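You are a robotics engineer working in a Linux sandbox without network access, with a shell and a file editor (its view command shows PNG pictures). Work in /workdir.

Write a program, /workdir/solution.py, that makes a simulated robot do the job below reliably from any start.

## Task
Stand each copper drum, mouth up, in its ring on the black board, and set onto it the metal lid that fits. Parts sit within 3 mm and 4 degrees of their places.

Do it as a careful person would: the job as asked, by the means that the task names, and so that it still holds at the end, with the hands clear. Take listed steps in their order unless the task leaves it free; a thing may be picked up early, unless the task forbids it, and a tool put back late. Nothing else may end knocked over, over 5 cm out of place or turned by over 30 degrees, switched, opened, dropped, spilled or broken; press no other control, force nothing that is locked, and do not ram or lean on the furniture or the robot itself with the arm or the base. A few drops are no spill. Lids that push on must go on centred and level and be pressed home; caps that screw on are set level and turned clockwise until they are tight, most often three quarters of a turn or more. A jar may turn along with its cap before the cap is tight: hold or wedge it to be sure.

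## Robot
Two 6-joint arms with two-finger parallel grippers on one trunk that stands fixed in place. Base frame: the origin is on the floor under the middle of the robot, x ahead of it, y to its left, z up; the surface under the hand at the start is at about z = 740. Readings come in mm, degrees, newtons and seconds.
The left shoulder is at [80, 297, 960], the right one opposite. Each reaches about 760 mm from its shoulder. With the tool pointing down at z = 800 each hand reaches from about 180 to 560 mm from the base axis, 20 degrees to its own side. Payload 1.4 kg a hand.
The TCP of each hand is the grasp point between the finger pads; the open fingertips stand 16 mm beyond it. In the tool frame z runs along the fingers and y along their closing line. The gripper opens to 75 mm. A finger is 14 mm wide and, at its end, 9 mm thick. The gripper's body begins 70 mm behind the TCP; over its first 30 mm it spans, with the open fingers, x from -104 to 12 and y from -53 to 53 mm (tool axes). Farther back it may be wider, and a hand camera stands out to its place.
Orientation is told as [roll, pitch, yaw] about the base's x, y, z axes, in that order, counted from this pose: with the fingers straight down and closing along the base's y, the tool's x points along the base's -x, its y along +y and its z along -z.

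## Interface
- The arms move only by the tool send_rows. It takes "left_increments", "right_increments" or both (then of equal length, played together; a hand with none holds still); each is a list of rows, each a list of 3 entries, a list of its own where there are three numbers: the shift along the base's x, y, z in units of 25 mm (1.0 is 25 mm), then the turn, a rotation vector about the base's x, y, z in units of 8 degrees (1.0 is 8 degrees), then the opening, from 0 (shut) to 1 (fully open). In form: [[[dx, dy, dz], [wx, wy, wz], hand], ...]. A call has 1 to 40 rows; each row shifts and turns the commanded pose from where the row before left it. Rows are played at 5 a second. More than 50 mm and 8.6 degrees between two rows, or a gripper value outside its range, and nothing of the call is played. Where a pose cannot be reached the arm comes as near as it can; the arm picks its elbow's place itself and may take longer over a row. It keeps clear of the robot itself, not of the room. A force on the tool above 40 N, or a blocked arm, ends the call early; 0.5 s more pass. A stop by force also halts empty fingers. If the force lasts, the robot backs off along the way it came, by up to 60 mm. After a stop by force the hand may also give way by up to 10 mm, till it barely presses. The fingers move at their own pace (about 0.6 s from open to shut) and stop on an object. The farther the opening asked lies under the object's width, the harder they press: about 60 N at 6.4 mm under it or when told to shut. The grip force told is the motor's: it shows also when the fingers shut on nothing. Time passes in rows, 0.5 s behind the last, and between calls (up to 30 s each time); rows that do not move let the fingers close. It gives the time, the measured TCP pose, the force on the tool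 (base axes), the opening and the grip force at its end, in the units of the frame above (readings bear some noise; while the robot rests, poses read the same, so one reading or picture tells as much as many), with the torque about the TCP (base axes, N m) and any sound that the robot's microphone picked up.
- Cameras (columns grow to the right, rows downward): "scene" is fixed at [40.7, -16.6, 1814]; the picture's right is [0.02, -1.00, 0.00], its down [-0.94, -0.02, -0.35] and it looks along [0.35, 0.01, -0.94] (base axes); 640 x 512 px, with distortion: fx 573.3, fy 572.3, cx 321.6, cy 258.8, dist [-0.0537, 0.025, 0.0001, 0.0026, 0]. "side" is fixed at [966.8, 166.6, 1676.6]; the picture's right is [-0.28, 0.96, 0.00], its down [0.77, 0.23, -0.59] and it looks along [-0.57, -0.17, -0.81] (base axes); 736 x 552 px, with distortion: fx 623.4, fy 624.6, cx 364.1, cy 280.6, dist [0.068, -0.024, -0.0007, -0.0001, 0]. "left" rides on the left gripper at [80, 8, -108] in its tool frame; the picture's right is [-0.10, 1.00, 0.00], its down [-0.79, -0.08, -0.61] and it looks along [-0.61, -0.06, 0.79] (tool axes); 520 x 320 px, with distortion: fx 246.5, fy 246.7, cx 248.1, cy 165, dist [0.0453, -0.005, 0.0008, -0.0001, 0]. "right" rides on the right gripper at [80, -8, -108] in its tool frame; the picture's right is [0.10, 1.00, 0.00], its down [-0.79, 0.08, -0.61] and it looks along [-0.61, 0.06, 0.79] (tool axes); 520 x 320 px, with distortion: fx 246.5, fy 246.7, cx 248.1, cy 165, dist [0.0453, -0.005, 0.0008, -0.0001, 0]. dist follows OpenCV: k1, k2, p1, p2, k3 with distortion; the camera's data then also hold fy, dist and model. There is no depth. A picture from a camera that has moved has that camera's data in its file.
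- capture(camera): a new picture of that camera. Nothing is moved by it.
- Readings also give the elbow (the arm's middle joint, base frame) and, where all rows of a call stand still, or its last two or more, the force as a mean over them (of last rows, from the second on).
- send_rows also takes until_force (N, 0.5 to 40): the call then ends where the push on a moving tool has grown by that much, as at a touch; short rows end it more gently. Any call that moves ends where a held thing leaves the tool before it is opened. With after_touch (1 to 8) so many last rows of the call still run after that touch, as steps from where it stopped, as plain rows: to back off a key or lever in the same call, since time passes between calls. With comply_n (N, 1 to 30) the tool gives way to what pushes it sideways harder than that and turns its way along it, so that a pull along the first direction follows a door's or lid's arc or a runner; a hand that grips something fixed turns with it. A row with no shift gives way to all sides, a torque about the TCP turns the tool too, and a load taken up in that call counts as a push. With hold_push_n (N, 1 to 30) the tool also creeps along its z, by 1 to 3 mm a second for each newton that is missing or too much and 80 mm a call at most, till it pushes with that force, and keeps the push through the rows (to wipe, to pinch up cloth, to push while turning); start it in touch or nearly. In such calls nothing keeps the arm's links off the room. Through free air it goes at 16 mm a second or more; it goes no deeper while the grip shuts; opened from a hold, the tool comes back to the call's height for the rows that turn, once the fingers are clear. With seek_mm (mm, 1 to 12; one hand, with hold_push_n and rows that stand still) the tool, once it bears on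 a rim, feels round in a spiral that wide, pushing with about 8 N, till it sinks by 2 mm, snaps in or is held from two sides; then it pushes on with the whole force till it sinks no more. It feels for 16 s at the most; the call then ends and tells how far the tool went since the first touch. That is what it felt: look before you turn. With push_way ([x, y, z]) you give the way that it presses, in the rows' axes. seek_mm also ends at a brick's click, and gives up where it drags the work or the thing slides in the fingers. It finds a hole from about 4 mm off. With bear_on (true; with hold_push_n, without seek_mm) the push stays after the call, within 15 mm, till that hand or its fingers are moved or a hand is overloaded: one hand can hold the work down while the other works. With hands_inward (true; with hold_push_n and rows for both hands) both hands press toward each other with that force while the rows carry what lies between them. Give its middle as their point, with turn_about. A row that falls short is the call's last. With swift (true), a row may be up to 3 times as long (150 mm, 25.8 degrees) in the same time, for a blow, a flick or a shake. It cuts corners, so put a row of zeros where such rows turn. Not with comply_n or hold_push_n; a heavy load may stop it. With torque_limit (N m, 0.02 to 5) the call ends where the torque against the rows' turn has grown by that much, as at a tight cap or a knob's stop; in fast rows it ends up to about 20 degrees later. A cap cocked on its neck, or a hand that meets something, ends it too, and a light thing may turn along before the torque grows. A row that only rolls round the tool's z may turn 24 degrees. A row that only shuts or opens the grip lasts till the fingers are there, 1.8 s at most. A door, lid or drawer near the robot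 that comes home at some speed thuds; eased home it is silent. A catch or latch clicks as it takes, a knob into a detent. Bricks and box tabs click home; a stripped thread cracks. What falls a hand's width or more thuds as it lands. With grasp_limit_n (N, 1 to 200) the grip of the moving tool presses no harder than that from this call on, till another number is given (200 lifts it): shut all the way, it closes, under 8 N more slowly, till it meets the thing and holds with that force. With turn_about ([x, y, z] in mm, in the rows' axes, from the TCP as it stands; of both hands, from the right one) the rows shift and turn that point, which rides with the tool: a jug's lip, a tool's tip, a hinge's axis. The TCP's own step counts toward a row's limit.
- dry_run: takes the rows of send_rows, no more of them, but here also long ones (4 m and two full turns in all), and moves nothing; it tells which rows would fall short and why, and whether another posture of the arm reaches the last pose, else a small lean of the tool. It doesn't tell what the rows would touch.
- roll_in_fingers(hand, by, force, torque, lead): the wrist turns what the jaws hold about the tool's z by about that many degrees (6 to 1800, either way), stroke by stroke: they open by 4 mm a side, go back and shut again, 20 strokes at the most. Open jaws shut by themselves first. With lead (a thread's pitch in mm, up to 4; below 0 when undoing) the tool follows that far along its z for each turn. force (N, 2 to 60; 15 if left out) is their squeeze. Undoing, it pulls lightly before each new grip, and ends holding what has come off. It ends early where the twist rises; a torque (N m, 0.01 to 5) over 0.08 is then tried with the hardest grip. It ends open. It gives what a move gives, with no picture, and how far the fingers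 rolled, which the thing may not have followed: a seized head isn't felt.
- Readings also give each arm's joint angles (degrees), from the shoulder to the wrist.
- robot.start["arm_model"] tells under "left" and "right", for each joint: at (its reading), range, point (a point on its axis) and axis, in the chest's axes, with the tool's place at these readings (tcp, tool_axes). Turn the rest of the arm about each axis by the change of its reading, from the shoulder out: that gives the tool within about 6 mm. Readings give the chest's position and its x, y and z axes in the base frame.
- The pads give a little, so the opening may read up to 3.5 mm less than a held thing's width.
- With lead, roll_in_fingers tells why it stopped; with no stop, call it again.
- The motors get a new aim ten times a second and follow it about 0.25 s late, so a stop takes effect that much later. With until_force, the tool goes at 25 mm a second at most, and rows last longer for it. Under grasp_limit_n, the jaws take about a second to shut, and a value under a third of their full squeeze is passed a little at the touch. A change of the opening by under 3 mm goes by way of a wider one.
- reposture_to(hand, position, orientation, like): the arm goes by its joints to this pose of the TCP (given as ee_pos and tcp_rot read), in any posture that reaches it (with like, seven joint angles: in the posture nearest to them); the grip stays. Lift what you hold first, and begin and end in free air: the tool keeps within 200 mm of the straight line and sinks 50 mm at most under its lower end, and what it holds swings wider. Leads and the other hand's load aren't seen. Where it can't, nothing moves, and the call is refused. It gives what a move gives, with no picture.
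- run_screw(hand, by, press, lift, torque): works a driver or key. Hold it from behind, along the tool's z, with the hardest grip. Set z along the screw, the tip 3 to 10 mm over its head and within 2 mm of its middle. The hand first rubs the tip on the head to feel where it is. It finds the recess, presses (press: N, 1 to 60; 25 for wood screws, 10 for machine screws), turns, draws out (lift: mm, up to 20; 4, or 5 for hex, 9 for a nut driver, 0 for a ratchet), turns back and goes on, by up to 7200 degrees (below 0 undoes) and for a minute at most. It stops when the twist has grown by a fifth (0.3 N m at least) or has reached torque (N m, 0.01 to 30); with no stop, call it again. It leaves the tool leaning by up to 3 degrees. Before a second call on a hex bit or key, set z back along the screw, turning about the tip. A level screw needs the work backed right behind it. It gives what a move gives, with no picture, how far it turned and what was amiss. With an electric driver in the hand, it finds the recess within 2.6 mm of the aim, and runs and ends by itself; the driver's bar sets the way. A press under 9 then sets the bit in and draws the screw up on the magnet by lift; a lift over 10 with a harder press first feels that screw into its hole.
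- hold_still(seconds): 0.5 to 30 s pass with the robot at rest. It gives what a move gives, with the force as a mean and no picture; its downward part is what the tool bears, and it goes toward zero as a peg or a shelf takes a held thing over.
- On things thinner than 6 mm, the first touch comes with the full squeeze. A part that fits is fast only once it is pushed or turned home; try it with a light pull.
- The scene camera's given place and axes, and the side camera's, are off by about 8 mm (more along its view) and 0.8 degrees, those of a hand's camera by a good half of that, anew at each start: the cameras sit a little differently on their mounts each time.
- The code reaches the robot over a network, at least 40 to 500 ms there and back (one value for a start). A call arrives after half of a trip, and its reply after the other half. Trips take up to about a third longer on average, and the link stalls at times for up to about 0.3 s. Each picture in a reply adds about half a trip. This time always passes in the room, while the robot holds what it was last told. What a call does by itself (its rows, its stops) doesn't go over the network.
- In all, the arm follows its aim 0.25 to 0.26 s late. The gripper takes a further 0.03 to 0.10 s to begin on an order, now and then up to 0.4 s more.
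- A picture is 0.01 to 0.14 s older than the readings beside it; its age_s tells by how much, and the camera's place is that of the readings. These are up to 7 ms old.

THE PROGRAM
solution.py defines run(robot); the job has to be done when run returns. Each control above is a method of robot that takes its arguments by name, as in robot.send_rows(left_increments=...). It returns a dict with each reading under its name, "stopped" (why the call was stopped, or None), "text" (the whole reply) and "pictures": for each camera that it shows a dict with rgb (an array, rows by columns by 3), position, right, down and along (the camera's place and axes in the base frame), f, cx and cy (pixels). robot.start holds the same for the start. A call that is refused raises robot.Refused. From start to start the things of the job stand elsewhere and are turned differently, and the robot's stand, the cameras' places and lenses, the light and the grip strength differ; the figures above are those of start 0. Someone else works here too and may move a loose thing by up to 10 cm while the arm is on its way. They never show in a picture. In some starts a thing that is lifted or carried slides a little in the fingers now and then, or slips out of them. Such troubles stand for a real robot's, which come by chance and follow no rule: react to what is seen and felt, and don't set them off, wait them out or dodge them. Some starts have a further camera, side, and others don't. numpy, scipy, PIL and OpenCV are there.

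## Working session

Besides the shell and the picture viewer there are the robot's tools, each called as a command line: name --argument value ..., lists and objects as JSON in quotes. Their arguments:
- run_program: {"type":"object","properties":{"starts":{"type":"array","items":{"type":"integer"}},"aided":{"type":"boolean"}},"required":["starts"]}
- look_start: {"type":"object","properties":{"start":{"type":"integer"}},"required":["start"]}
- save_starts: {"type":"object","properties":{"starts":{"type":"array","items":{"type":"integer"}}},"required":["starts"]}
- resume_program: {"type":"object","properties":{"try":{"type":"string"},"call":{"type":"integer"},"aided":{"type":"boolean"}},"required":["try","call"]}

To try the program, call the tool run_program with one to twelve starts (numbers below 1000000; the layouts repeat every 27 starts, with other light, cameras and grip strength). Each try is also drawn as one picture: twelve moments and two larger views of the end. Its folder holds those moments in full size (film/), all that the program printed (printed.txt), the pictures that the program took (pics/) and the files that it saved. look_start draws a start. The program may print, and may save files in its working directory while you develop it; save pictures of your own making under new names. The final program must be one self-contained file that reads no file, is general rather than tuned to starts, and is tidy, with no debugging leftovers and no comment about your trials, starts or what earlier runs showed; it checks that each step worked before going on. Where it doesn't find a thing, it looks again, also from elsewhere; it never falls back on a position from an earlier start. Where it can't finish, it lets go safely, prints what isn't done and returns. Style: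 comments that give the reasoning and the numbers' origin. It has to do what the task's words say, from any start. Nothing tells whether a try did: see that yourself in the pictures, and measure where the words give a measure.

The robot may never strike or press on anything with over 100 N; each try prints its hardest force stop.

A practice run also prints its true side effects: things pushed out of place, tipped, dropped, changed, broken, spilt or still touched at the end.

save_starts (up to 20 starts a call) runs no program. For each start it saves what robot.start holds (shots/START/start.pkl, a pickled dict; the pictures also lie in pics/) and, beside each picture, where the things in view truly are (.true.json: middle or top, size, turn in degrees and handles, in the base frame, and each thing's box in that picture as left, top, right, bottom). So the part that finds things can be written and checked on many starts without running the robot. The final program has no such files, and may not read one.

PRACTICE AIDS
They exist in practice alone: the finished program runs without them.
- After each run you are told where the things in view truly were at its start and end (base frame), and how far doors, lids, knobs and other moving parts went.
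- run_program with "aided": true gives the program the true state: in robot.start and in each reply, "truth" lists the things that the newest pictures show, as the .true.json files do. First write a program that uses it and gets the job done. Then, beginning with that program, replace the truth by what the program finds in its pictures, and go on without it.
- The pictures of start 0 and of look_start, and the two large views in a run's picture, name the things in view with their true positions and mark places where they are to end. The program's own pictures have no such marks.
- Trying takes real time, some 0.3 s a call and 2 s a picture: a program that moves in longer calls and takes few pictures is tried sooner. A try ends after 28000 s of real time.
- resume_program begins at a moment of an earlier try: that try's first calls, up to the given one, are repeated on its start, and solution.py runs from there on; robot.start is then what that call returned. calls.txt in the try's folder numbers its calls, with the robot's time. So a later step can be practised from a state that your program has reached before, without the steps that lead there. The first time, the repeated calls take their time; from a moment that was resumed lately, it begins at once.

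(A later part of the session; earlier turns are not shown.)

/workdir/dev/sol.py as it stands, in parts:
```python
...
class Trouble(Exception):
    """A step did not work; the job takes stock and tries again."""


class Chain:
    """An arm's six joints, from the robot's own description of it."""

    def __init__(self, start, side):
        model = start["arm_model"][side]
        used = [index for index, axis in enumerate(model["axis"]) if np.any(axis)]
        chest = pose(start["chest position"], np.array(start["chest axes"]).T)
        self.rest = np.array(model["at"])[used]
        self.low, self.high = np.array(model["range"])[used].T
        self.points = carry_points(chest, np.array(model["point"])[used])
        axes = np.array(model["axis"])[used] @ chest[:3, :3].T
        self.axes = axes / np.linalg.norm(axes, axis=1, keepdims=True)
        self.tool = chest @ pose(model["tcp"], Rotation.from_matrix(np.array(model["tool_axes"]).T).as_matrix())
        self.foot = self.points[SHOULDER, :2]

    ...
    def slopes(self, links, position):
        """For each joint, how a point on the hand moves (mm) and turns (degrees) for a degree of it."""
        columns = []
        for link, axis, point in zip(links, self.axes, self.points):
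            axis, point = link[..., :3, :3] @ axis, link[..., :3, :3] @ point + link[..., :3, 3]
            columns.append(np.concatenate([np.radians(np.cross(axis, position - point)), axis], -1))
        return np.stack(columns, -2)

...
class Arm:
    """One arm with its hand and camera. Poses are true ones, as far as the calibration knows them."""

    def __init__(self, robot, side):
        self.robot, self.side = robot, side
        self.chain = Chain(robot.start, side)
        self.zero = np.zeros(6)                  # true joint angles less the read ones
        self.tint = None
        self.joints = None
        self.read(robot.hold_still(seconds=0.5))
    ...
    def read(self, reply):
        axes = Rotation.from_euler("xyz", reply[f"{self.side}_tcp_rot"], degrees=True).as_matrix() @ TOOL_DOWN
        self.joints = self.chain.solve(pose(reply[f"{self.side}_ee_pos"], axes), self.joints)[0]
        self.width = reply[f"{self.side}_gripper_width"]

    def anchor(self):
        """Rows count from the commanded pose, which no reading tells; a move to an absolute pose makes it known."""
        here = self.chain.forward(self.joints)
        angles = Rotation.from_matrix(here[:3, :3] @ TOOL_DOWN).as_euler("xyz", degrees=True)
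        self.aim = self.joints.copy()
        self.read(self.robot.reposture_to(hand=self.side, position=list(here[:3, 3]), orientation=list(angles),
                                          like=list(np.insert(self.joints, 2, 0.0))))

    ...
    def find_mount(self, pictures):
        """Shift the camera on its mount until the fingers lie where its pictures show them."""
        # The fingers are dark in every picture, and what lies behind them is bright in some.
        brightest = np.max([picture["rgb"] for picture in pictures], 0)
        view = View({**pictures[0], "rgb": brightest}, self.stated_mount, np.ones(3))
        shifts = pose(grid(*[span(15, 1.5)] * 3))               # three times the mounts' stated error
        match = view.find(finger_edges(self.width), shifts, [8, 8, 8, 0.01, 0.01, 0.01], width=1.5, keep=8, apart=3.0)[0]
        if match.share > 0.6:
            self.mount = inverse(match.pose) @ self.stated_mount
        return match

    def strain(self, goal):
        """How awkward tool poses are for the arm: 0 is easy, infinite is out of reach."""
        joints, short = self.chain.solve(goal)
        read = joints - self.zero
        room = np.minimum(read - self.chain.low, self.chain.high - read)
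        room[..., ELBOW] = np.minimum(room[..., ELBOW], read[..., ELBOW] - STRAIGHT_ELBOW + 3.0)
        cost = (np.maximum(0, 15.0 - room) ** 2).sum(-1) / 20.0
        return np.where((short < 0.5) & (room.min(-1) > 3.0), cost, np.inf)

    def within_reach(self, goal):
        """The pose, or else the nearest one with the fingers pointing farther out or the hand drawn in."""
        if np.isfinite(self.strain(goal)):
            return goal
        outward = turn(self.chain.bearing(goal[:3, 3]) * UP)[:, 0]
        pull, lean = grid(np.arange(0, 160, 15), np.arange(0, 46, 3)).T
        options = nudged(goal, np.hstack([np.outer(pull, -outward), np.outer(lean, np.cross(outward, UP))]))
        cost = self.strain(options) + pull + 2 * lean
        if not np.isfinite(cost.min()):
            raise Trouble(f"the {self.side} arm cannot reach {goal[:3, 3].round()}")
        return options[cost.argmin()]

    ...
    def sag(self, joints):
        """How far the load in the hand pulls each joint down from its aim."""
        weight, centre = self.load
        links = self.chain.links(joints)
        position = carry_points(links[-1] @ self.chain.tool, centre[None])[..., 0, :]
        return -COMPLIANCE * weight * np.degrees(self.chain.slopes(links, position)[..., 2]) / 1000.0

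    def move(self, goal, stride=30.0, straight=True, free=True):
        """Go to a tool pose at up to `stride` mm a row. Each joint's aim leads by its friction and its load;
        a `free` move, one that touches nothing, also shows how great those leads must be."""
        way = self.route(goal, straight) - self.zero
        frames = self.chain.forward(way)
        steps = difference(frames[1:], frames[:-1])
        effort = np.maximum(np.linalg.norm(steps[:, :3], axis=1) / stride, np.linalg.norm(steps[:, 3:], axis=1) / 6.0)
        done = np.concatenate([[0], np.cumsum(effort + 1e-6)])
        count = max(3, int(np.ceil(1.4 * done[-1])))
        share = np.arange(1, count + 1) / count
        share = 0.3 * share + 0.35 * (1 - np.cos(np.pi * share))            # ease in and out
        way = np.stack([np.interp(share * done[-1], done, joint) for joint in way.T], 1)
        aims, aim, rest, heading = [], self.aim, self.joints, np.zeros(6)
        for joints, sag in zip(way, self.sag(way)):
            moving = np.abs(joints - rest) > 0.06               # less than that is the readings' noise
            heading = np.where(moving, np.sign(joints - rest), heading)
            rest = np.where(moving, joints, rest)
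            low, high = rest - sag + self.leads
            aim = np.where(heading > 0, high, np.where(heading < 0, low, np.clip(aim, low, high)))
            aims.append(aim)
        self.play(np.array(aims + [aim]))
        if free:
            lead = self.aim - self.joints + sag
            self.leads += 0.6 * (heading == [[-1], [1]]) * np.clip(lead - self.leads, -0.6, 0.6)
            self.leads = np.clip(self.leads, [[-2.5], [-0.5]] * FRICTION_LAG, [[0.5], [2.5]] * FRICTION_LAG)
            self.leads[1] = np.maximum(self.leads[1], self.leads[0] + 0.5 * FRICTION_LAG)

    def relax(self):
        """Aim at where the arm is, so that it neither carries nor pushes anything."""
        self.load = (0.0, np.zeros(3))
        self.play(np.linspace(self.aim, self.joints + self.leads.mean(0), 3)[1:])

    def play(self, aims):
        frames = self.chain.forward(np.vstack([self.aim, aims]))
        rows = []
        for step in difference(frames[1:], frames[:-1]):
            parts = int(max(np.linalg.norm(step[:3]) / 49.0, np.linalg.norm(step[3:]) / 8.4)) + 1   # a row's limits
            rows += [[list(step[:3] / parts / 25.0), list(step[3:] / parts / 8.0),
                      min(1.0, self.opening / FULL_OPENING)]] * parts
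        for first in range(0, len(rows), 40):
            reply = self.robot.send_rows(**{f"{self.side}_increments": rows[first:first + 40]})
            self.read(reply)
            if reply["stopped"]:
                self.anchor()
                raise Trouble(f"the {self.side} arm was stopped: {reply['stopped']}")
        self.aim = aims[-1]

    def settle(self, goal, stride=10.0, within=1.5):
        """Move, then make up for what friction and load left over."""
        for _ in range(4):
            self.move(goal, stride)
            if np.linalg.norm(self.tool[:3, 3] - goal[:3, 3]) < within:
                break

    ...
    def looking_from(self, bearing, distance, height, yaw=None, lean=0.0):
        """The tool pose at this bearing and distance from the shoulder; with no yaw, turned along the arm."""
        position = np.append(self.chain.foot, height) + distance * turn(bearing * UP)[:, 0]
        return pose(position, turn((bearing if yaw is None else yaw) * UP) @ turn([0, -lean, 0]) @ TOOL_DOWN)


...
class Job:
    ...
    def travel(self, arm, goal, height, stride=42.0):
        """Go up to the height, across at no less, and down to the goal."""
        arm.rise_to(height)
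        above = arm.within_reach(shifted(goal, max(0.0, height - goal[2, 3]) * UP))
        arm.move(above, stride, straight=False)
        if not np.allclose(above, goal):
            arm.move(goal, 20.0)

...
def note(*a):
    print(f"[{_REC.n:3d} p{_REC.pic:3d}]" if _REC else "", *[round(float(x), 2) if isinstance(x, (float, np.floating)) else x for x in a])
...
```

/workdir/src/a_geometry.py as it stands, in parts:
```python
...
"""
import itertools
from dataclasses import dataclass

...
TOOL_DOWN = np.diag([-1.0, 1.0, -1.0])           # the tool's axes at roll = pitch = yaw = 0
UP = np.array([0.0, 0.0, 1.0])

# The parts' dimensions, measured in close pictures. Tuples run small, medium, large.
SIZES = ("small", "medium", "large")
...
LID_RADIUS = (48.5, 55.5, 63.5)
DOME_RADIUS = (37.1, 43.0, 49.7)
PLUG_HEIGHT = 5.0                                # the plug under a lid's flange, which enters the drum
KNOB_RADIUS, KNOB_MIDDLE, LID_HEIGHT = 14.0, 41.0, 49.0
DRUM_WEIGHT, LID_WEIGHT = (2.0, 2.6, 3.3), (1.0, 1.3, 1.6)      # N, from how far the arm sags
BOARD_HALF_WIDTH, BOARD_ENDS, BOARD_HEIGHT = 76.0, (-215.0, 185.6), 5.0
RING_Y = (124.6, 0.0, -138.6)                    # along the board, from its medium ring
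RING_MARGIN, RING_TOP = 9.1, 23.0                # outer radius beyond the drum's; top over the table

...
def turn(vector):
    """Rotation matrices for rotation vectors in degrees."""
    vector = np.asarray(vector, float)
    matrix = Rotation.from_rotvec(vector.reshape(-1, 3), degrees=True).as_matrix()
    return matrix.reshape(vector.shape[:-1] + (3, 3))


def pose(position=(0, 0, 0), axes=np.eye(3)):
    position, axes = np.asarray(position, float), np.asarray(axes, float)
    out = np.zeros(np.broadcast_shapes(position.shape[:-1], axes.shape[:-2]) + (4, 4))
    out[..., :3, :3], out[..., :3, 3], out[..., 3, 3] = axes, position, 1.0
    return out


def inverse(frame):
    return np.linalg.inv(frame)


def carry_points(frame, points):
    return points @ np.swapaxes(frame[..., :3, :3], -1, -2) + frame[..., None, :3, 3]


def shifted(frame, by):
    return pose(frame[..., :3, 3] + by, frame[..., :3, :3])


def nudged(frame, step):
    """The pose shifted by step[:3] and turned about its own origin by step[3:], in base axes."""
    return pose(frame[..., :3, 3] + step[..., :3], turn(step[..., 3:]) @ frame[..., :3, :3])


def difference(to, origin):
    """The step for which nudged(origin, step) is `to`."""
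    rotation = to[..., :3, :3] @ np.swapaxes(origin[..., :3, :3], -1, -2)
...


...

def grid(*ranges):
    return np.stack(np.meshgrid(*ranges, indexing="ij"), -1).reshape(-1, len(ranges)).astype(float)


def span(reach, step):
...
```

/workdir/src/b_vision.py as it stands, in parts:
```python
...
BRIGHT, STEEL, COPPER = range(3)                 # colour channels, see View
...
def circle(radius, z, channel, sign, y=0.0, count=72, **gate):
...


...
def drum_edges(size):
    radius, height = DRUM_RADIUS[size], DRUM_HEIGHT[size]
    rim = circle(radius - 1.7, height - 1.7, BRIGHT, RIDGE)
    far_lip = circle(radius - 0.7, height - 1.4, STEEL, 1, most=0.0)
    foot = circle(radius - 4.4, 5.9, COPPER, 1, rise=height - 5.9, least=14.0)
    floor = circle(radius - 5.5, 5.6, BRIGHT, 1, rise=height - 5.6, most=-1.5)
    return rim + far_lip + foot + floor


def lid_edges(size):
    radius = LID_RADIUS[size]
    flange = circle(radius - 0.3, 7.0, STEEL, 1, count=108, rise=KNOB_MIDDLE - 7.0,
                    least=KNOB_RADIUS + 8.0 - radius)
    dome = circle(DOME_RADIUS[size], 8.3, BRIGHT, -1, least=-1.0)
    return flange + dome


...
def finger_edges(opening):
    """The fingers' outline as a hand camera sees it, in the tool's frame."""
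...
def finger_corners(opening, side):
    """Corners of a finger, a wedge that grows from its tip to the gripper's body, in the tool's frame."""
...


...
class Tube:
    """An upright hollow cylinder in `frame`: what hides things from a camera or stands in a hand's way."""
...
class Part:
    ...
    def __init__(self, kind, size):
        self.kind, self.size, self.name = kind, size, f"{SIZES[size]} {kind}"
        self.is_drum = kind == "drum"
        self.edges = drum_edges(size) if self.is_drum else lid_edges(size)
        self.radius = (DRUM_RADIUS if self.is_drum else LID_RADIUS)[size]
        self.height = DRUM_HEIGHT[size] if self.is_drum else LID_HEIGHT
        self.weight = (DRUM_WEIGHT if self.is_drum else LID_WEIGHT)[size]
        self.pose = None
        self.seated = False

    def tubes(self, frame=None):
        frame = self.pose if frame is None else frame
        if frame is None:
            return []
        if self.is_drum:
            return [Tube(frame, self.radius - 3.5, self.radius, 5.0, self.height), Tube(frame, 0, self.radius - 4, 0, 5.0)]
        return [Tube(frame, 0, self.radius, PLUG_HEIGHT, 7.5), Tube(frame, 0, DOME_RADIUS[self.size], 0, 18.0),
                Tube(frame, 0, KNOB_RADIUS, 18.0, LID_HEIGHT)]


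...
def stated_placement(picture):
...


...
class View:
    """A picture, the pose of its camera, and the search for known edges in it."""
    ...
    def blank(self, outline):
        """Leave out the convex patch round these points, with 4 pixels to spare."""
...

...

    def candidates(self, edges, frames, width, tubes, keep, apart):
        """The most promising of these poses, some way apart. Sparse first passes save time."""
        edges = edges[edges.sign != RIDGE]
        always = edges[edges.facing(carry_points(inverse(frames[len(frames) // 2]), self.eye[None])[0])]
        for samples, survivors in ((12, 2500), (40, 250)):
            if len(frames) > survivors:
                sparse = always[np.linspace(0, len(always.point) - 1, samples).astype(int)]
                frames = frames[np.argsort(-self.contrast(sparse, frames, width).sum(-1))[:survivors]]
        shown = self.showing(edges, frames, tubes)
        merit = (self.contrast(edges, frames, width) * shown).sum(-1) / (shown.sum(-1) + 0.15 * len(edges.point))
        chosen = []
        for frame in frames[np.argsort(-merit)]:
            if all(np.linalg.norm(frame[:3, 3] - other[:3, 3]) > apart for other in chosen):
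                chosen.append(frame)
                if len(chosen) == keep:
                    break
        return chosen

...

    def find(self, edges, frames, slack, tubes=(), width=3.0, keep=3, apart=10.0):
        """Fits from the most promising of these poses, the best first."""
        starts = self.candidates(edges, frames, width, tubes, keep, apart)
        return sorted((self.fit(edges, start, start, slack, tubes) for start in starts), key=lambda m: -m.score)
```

```bash
cd /workdir && cp -r src src_v1 && python3 - <<'E'
import re
def sub(path, old, new, count=1):
    s = open(path).read(); assert s.count(old) >= 1, (path, old); open(path, 'w').write(s.replace(old, new, count))
A, B = 'src/a_geometry.py', 'src/b_vision.py'
sub(A, "import itertools\n", "")
sub(A, "DOME_RADIUS = (37.1, 43.0, 49.7)", "DOME_RADIUS = (37.85, 43.7, 50.4)")
sub(A, "PLUG_HEIGHT = 5.0 ", "PLUG_HEIGHT = 7.0 ")
sub(A, "KNOB_RADIUS, KNOB_MIDDLE, LID_HEIGHT = 14.0, 41.0, 49.0", "KNOB_RADIUS, KNOB_MIDDLE, LID_HEIGHT = 16.0, 41.0, 49.0")
sub(A, "BOARD_HALF_WIDTH, BOARD_ENDS, BOARD_HEIGHT = 76.0, (-215.0, 185.6), 5.0", "BOARD_HALF_WIDTH, BOARD_ENDS, BOARD_HEIGHT = 76.1, (-214.6, 185.7), 5.9")
sub(A, "RING_MARGIN, RING_TOP = 9.1, 23.0                # outer radius beyond the drum's; top over the table",
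       "RING_MARGIN = 9.1                                # a ring's outer radius beyond its drum's\nRING_FLOOR, RING_TOP = 8.0, 23.0                 # over the table")
sub(A, '''def grid(*ranges):''', '''def apart(a, b):
    """The distance between two poses as seen from above."""
    return np.linalg.norm(a[..., :2, 3] - b[..., :2, 3], axis=-1)


def grid(*ranges):''')
sub(B, "far_lip = circle(radius - 0.7, height - 1.4, STEEL, 1, most=0.0)", "far_lip = circle(radius - 0.5, height - 1.8, STEEL, 1, most=0.0)")
sub(B, "foot = circle(radius - 4.4, 5.9, COPPER, 1, rise=height - 5.9, least=14.0)", "foot = circle(radius - 2.9, 9.0, COPPER, 1, rise=height - 9.0, least=13.0)")
sub(B, "floor = circle(radius - 5.5, 5.6, BRIGHT, 1, rise=height - 5.6, most=-1.5)", "floor = circle(radius - 5.3, 5.5, BRIGHT, 1, rise=height - 5.5, most=-1.5)")
sub(B, '''    flange = circle(radius - 0.3, 7.0, STEEL, 1, count=108, rise=KNOB_MIDDLE - 7.0,
                    least=KNOB_RADIUS + 8.0 - radius)
''', '''    flange = circle(radius - 0.3, 7.0, STEEL, 1, count=108, rise=KNOB_MIDDLE - 7.0,
                    least=KNOB_RADIUS + 6.0 - radius)
''')
sub(B, "def candidates(self, edges, frames, width, tubes, keep, apart):", "def candidates(self, edges, frames, width, tubes, keep, spacing):")
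sub(B, "other[:3, 3]) > apart for", "other[:3, 3]) > spacing for")
sub(B, "keep=3, apart=10.0):", "keep=3, spacing=10.0):")
sub(B, "tubes, keep, apart)\n", "tubes, keep, spacing)\n")
sub(B, "Tube(frame, 0, self.radius, PLUG_HEIGHT, 7.5)", "Tube(frame, 0, self.radius, PLUG_HEIGHT - 1.0, 8.0)")
sub(B, '''        self.pose = None
        self.seated = False
''', '''        self.pose = None
        self.seated = False
        self.failed = []                         # (arm, grasp, part's pose) of attempts that did not work
        self.mirages = []                        # poses at which a close look did not find it
''')
E
cat > src/c_arm.py <<'E'

# ---------------------------------------------------------------- the arms

FULL_OPENING = 75.0
SHOULDER, UPPER_ARM, ELBOW, WRIST_PITCH, WRIST_SWAY, WRIST_ROLL = range(6)
LEAST_ELBOW = 36.0                               # the arm is straight at 14; under about 32 it no longer follows its rows
FRICTION_LAG = np.array([0.2, 0.8, 0.55, 0.4, 0.38, 0.3])       # how far each joint trails a slow move, measured
COMPLIANCE = np.array([0.7, 0.7, 0.7, 1.9, 1.9, 1.9])           # degrees that each joint gives for 1 N m, measured
ZERO_ERROR = np.array([1.5, 1.5, 1.5, 3.0, 3.0, 4.0])           # likely size of each joint's zero error


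class Trouble(Exception):
    """A step did not work; the job takes stock and tries again."""


class Chain:
    """An arm's six joints, from the robot's own description of it."""

    def __init__(self, start, side):
        model = start["arm_model"][side]
        self.used = [index for index, axis in enumerate(model["axis"]) if np.any(axis)]
        chest = pose(start["chest position"], np.array(start["chest axes"]).T)
        self.rest = np.array(model["at"])[self.used]
        self.low, self.high = np.array(model["range"])[self.used].T
        self.low[ELBOW] = LEAST_ELBOW
        self.points = carry_points(chest, np.array(model["point"])[self.used])
        axes = np.array(model["axis"])[self.used] @ chest[:3, :3].T
        self.axes = axes / np.linalg.norm(axes, axis=1, keepdims=True)
        self.tool = chest @ pose(model["tcp"], Rotation.from_matrix(np.array(model["tool_axes"]).T).as_matrix())
        self.foot = self.points[SHOULDER, :2]

    def links(self, joints):
        frames = [np.eye(4)]
        for index, (axis, point) in enumerate(zip(self.axes, self.points)):
            rotation = turn((joints[..., index] - self.rest[index])[..., None] * axis)
            frames.append(frames[-1] @ pose(point - rotation @ point, rotation))
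        return frames[1:]

    def forward(self, joints):
        return self.links(joints)[-1] @ self.tool

    def slopes(self, links, position):
        """For each joint, how a point on the hand moves (mm) and turns (degrees) for a degree of it."""
        columns = []
        for link, axis, point in zip(links, self.axes, self.points):
            axis, point = link[..., :3, :3] @ axis, link[..., :3, :3] @ point + link[..., :3, 3]
            columns.append(np.concatenate([np.radians(np.cross(axis, position - point)), axis], -1))
        return np.stack(columns, -2)

    def bearing(self, position):
        offset = position[..., :2] - self.foot
        return np.degrees(np.arctan2(offset[..., 1], offset[..., 0]))

    def step(self, joints, goal, damping):
        """One damped Newton step of the joints toward tool poses, and how far (mm) they now fall short."""
        scale = np.array([1, 1, 1, 4.0, 4.0, 4.0])              # a degree counts as 4 mm, the wrist's length
        links = self.links(joints)
        tool = links[-1] @ self.tool
        miss, slope = difference(goal, tool) * scale, self.slopes(links, tool[..., :3, 3]) * scale
        step = np.linalg.solve(slope @ np.swapaxes(slope, -1, -2) + damping * np.eye(6), slope @ miss[..., None])
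        return step[..., 0], np.linalg.norm(miss, axis=-1)

    def refine(self, joints, tool):
        """The joint angles that best agree with both a reading of them and one of the tool's pose."""
        return joints + self.step(joints, tool, 6.0)[0]         # (0.15 mm / 0.06 degrees) squared, their noise

    def solve(self, goal, seed=None):
        """Joint angles for tool poses, and how far (mm) they fall short."""
        if seed is None:
            seed = np.broadcast_to([0.0, 35.0, 80.0, 55.0, 90.0, 0.0], goal.shape[:-2] + (6,)).copy()
            away = self.bearing(goal[..., :3, 3]) - self.bearing(self.points[WRIST_PITCH])
            seed[..., SHOULDER] = self.rest[SHOULDER] + away * self.axes[SHOULDER, 2]
        joints = np.broadcast_to(seed, goal.shape[:-2] + (6,)).copy()
        for _ in range(16):
            step, short = self.step(joints, goal, 0.01)
            if short.max() < 0.01:
                break
            joints += step / np.maximum(1, np.abs(step).max(-1, keepdims=True) / 35.0)
            joints[..., ELBOW] = np.maximum(joints[..., ELBOW], 17.0)    # never fold the elbow downward
        joints[..., WRIST_ROLL] = (joints[..., WRIST_ROLL] + 180) % 360 - 180
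        return joints, short


class Arm:
    """One arm with its hand and camera. Poses are true ones, as far as the calibration knows them."""

    def __init__(self, robot, side):
        self.robot, self.side = robot, side
        self.chain = Chain(robot.start, side)
        self.zero = np.zeros(6)                  # true joint angles less the read ones
        self.tint = None
        self.read(robot.hold_still(seconds=0.5))
        picture = robot.capture(camera=side)["pictures"][side]
        self.mount = self.stated_mount = inverse(self.chain.forward(self.joints)) @ stated_placement(picture)
        self.aim = self.joints                   # the joint angles of the commanded pose
        self.leads = np.array([-FRICTION_LAG, FRICTION_LAG])    # of the aim, to move each joint back or forth
        self.load = (0.0, np.zeros(3))           # the weight in the hand (N), and where it acts in the tool's frame
        self.opening = self.width
        self.anchor()

    @property
    def tool(self):
        return self.chain.forward(self.joints + self.zero)

    def read(self, reply):
        axes = Rotation.from_euler("xyz", reply[f"{self.side}_tcp_rot"], degrees=True).as_matrix() @ TOOL_DOWN
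        joints = np.array(reply[f"{self.side}_joint angles"])[self.chain.used]
        self.joints = self.chain.refine(joints, pose(reply[f"{self.side}_ee_pos"], axes))
        self.width = reply[f"{self.side}_gripper_width"]

    def anchor(self):
        """Rows count from the commanded pose, which no reading tells; a move to an absolute pose makes it known."""
        aim = self.chain.forward(self.aim)
        angles = Rotation.from_matrix(aim[:3, :3] @ TOOL_DOWN).as_euler("xyz", degrees=True)
        self.read(self.robot.reposture_to(hand=self.side, position=list(aim[:3, 3]), orientation=list(angles),
                                          like=list(np.insert(self.aim, 2, 0.0))))

    def snap(self):
        """A picture, and the joint angles at its moment: the arm still creeps a little after a move."""
        picture = self.robot.capture(camera=self.side)["pictures"][self.side]
        self.joints = self.chain.refine(self.joints, stated_placement(picture) @ inverse(self.stated_mount))
        return picture, self.joints

    def look(self):
        return self.view_of(*self.snap())

    def view_of(self, picture, joints):
        tool = self.chain.forward(joints + self.zero)
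        view = View(picture, tool @ self.mount, self.tint)
        for side in (-1, 1):
            view.blank(carry_points(tool, finger_corners(self.width, side)))
        view.blank(carry_points(tool, grid([-40, 10], [-60, 60], [-64, -80])))      # the gripper's body
        return view

    def find_mount(self, pictures):
        """Shift the camera on its mount until the fingers lie where its pictures show them."""
        # The fingers are dark in every picture, and what lies behind them is bright in some.
        brightest = np.max([picture["rgb"] for picture in pictures], 0)
        view = View({**pictures[0], "rgb": brightest}, self.stated_mount, np.ones(3))
        shifts = pose(grid(*[span(15, 1.5)] * 3))               # three times the mounts' stated error
        slack = [8, 8, 8, 0.01, 0.01, 0.01]                     # a turn on the mount is taken up by the wrist's zeros
        match = view.find(finger_edges(self.width), shifts, slack, width=1.5, keep=8, spacing=3.0)[0]
        note(self.side, "mount", match.pose[:3, 3], match.share)
        if match.share > 0.6:
            self.mount = inverse(match.pose) @ self.stated_mount

    def strain(self, goal):
        """How awkward tool poses are for the arm: 0 is easy, infinite is out of reach."""
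        joints, short = self.chain.solve(goal)
        read = joints - self.zero
        room = np.minimum(read - self.chain.low, self.chain.high - read)
        cost = (np.maximum(0, 15.0 - room) ** 2).sum(-1) / 20.0
        return np.where((short < 0.5) & (room.min(-1) > 3.0), cost, np.inf)

    def within_reach(self, goal):
        """The pose, or else the nearest one with the fingers pointing farther out or the hand drawn in."""
        if np.isfinite(self.strain(goal)):
            return goal
        outward = turn(self.chain.bearing(goal[:3, 3]) * UP)[:, 0]
        pull, lean = grid(np.arange(0, 160, 15), np.arange(0, 46, 3)).T
        options = nudged(goal, np.hstack([np.outer(pull, -outward), np.outer(lean, np.cross(outward, UP))]))
        cost = self.strain(options) + pull + 2 * lean
        if not np.isfinite(cost.min()):
            raise Trouble(f"the {self.side} arm cannot reach {goal[:3, 3].round()}")
        return options[cost.argmin()]

    def route(self, goal, straight):
        """Joint readings along the way: a straight line, or a sweep of the joints that keeps its height."""
        start = self.joints + self.zero
        end, short = self.chain.solve(goal, start if straight else None)
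        if short > 3.0 or np.any(end - self.zero < self.chain.low) or np.any(end - self.zero > self.chain.high):
            raise Trouble(f"the {self.side} arm cannot reach {goal[:3, 3].round()}")
        share = np.linspace(0, 1, 25)[:, None]
        joints = start + share * (end - start)
        frames = self.chain.forward(joints)
        chord = frames[0, :3, 3] + share * (frames[-1, :3, 3] - frames[0, :3, 3])
        held = slice(0, 3) if straight else slice(2, 3)
        frames[:, held, 3] = chord[:, held]
        return np.clip(self.chain.solve(frames, joints)[0] - self.zero, self.chain.low, self.chain.high)

    def sag(self, joints):
        """How far the load in the hand pulls each joint down from its aim."""
        weight, centre = self.load
        links = self.chain.links(joints)
        position = carry_points(links[-1] @ self.chain.tool, centre[None])[..., 0, :]
        return -COMPLIANCE * weight * np.degrees(self.chain.slopes(links, position)[..., 2]) / 1000.0

    def move(self, goal, stride=30.0, straight=True, free=True):
        """Go to a tool pose at up to `stride` mm a row. Each joint's aim leads by its friction and its load;
        a straight move that is `free`, touching nothing, also shows how great those leads must be."""
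        way = self.route(goal, straight)
        frames = self.chain.forward(way)
        steps = difference(frames[1:], frames[:-1])
        effort = np.maximum(np.linalg.norm(steps[:, :3], axis=1) / stride, np.linalg.norm(steps[:, 3:], axis=1) / 6.0)
        done = np.concatenate([[0], np.cumsum(effort + 1e-6)])
        count = max(3, int(np.ceil(1.4 * done[-1])))
        share = np.arange(1, count + 1) / count
        share = 0.3 * share + 0.35 * (1 - np.cos(np.pi * share))            # ease in and out
        way = np.stack([np.interp(share * done[-1], done, joint) for joint in way.T], 1)
        aims, aim, rest, heading = [], self.aim, self.joints, np.zeros(6)
        for joints, sag in zip(way, self.sag(way)):
            moving = np.abs(joints - rest) > 0.06               # less than that is the readings' noise
            heading = np.where(moving, np.sign(joints - rest), heading)
            rest = np.where(moving, joints, rest)
            low, high = rest - sag + self.leads
            aim = np.where(heading > 0, high, np.where(heading < 0, low, np.clip(aim, low, high)))
            aims.append(aim)
        self.play(np.array(aims + [aim]))
        if free and straight:
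            lead = self.aim - self.joints + sag
            self.leads += 0.6 * (heading == [[-1], [1]]) * np.clip(lead - self.leads, -0.6, 0.6)
            self.leads = np.clip(self.leads, [[-2.5], [-0.5]] * FRICTION_LAG, [[0.5], [2.5]] * FRICTION_LAG)
            self.leads[1] = np.maximum(self.leads[1], self.leads[0] + 0.5 * FRICTION_LAG)

    def relax(self):
        """Aim at where the arm is, so that it neither carries nor pushes anything."""
        self.load = (0.0, np.zeros(3))
        self.play(np.linspace(self.aim, self.joints + self.leads.mean(0), 3)[1:])

    def play(self, aims):
        frames = self.chain.forward(np.vstack([self.aim, aims]))
        rows = []
        for step in difference(frames[1:], frames[:-1]):
            parts = int(max(np.linalg.norm(step[:3]) / 49.0, np.linalg.norm(step[3:]) / 8.4)) + 1   # a row's limits
            rows += [[list(step[:3] / parts / 25.0), list(step[3:] / parts / 8.0),
                      min(1.0, self.opening / FULL_OPENING)]] * parts
        for first in range(0, len(rows), 40):
            reply = self.robot.send_rows(**{f"{self.side}_increments": rows[first:first + 40]})
            self.read(reply)
            if reply["stopped"]:
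                self.aim = self.joints           # a stop makes the measured pose the commanded one
                if "left the tool" in reply["stopped"] and not self.load[0]:
                    return self.play(aims)       # late word of a loss that is already known
                raise Trouble(f"the {self.side} arm {reply['stopped']}")
        self.aim = aims[-1]

    def settle(self, goal, stride=10.0, within=1.5, free=True):
        """Move, then make up for what friction and load left over."""
        for _ in range(4 if free else 2):
            self.move(goal, stride, free=free)
            if np.linalg.norm(self.tool[:3, 3] - goal[:3, 3]) < within:
                break

    def grip(self, opening):
        self.opening = opening
        self.play(np.array([self.aim] * 2))

    def rise_to(self, height, stride=20.0):
        tool = self.tool
        if tool[2, 3] < height - 5.0:
            self.move(self.within_reach(shifted(tool, (height - tool[2, 3]) * UP)), stride)

    def travel(self, goal, height, stride=42.0):
        """Go up to the height, across at no less, and down to the goal."""
        self.rise_to(height)
        above = self.within_reach(shifted(goal, max(0.0, height - goal[2, 3]) * UP))
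        self.move(above, stride, straight=False)
        if not np.allclose(above, goal):
            self.move(self.within_reach(goal), 20.0)

    def looking_from(self, bearing, distance, height, yaw=None, lean=0.0):
        """The tool pose at this bearing and distance from the shoulder; with no yaw, turned along the arm."""
        position = np.append(self.chain.foot, height) + distance * turn(bearing * UP)[:, 0]
        axes = turn((bearing if yaw is None else yaw) * UP) @ turn([0, -lean, 0]) @ TOOL_DOWN
        return self.within_reach(pose(position, axes))
E
```

```text
(no output)
```

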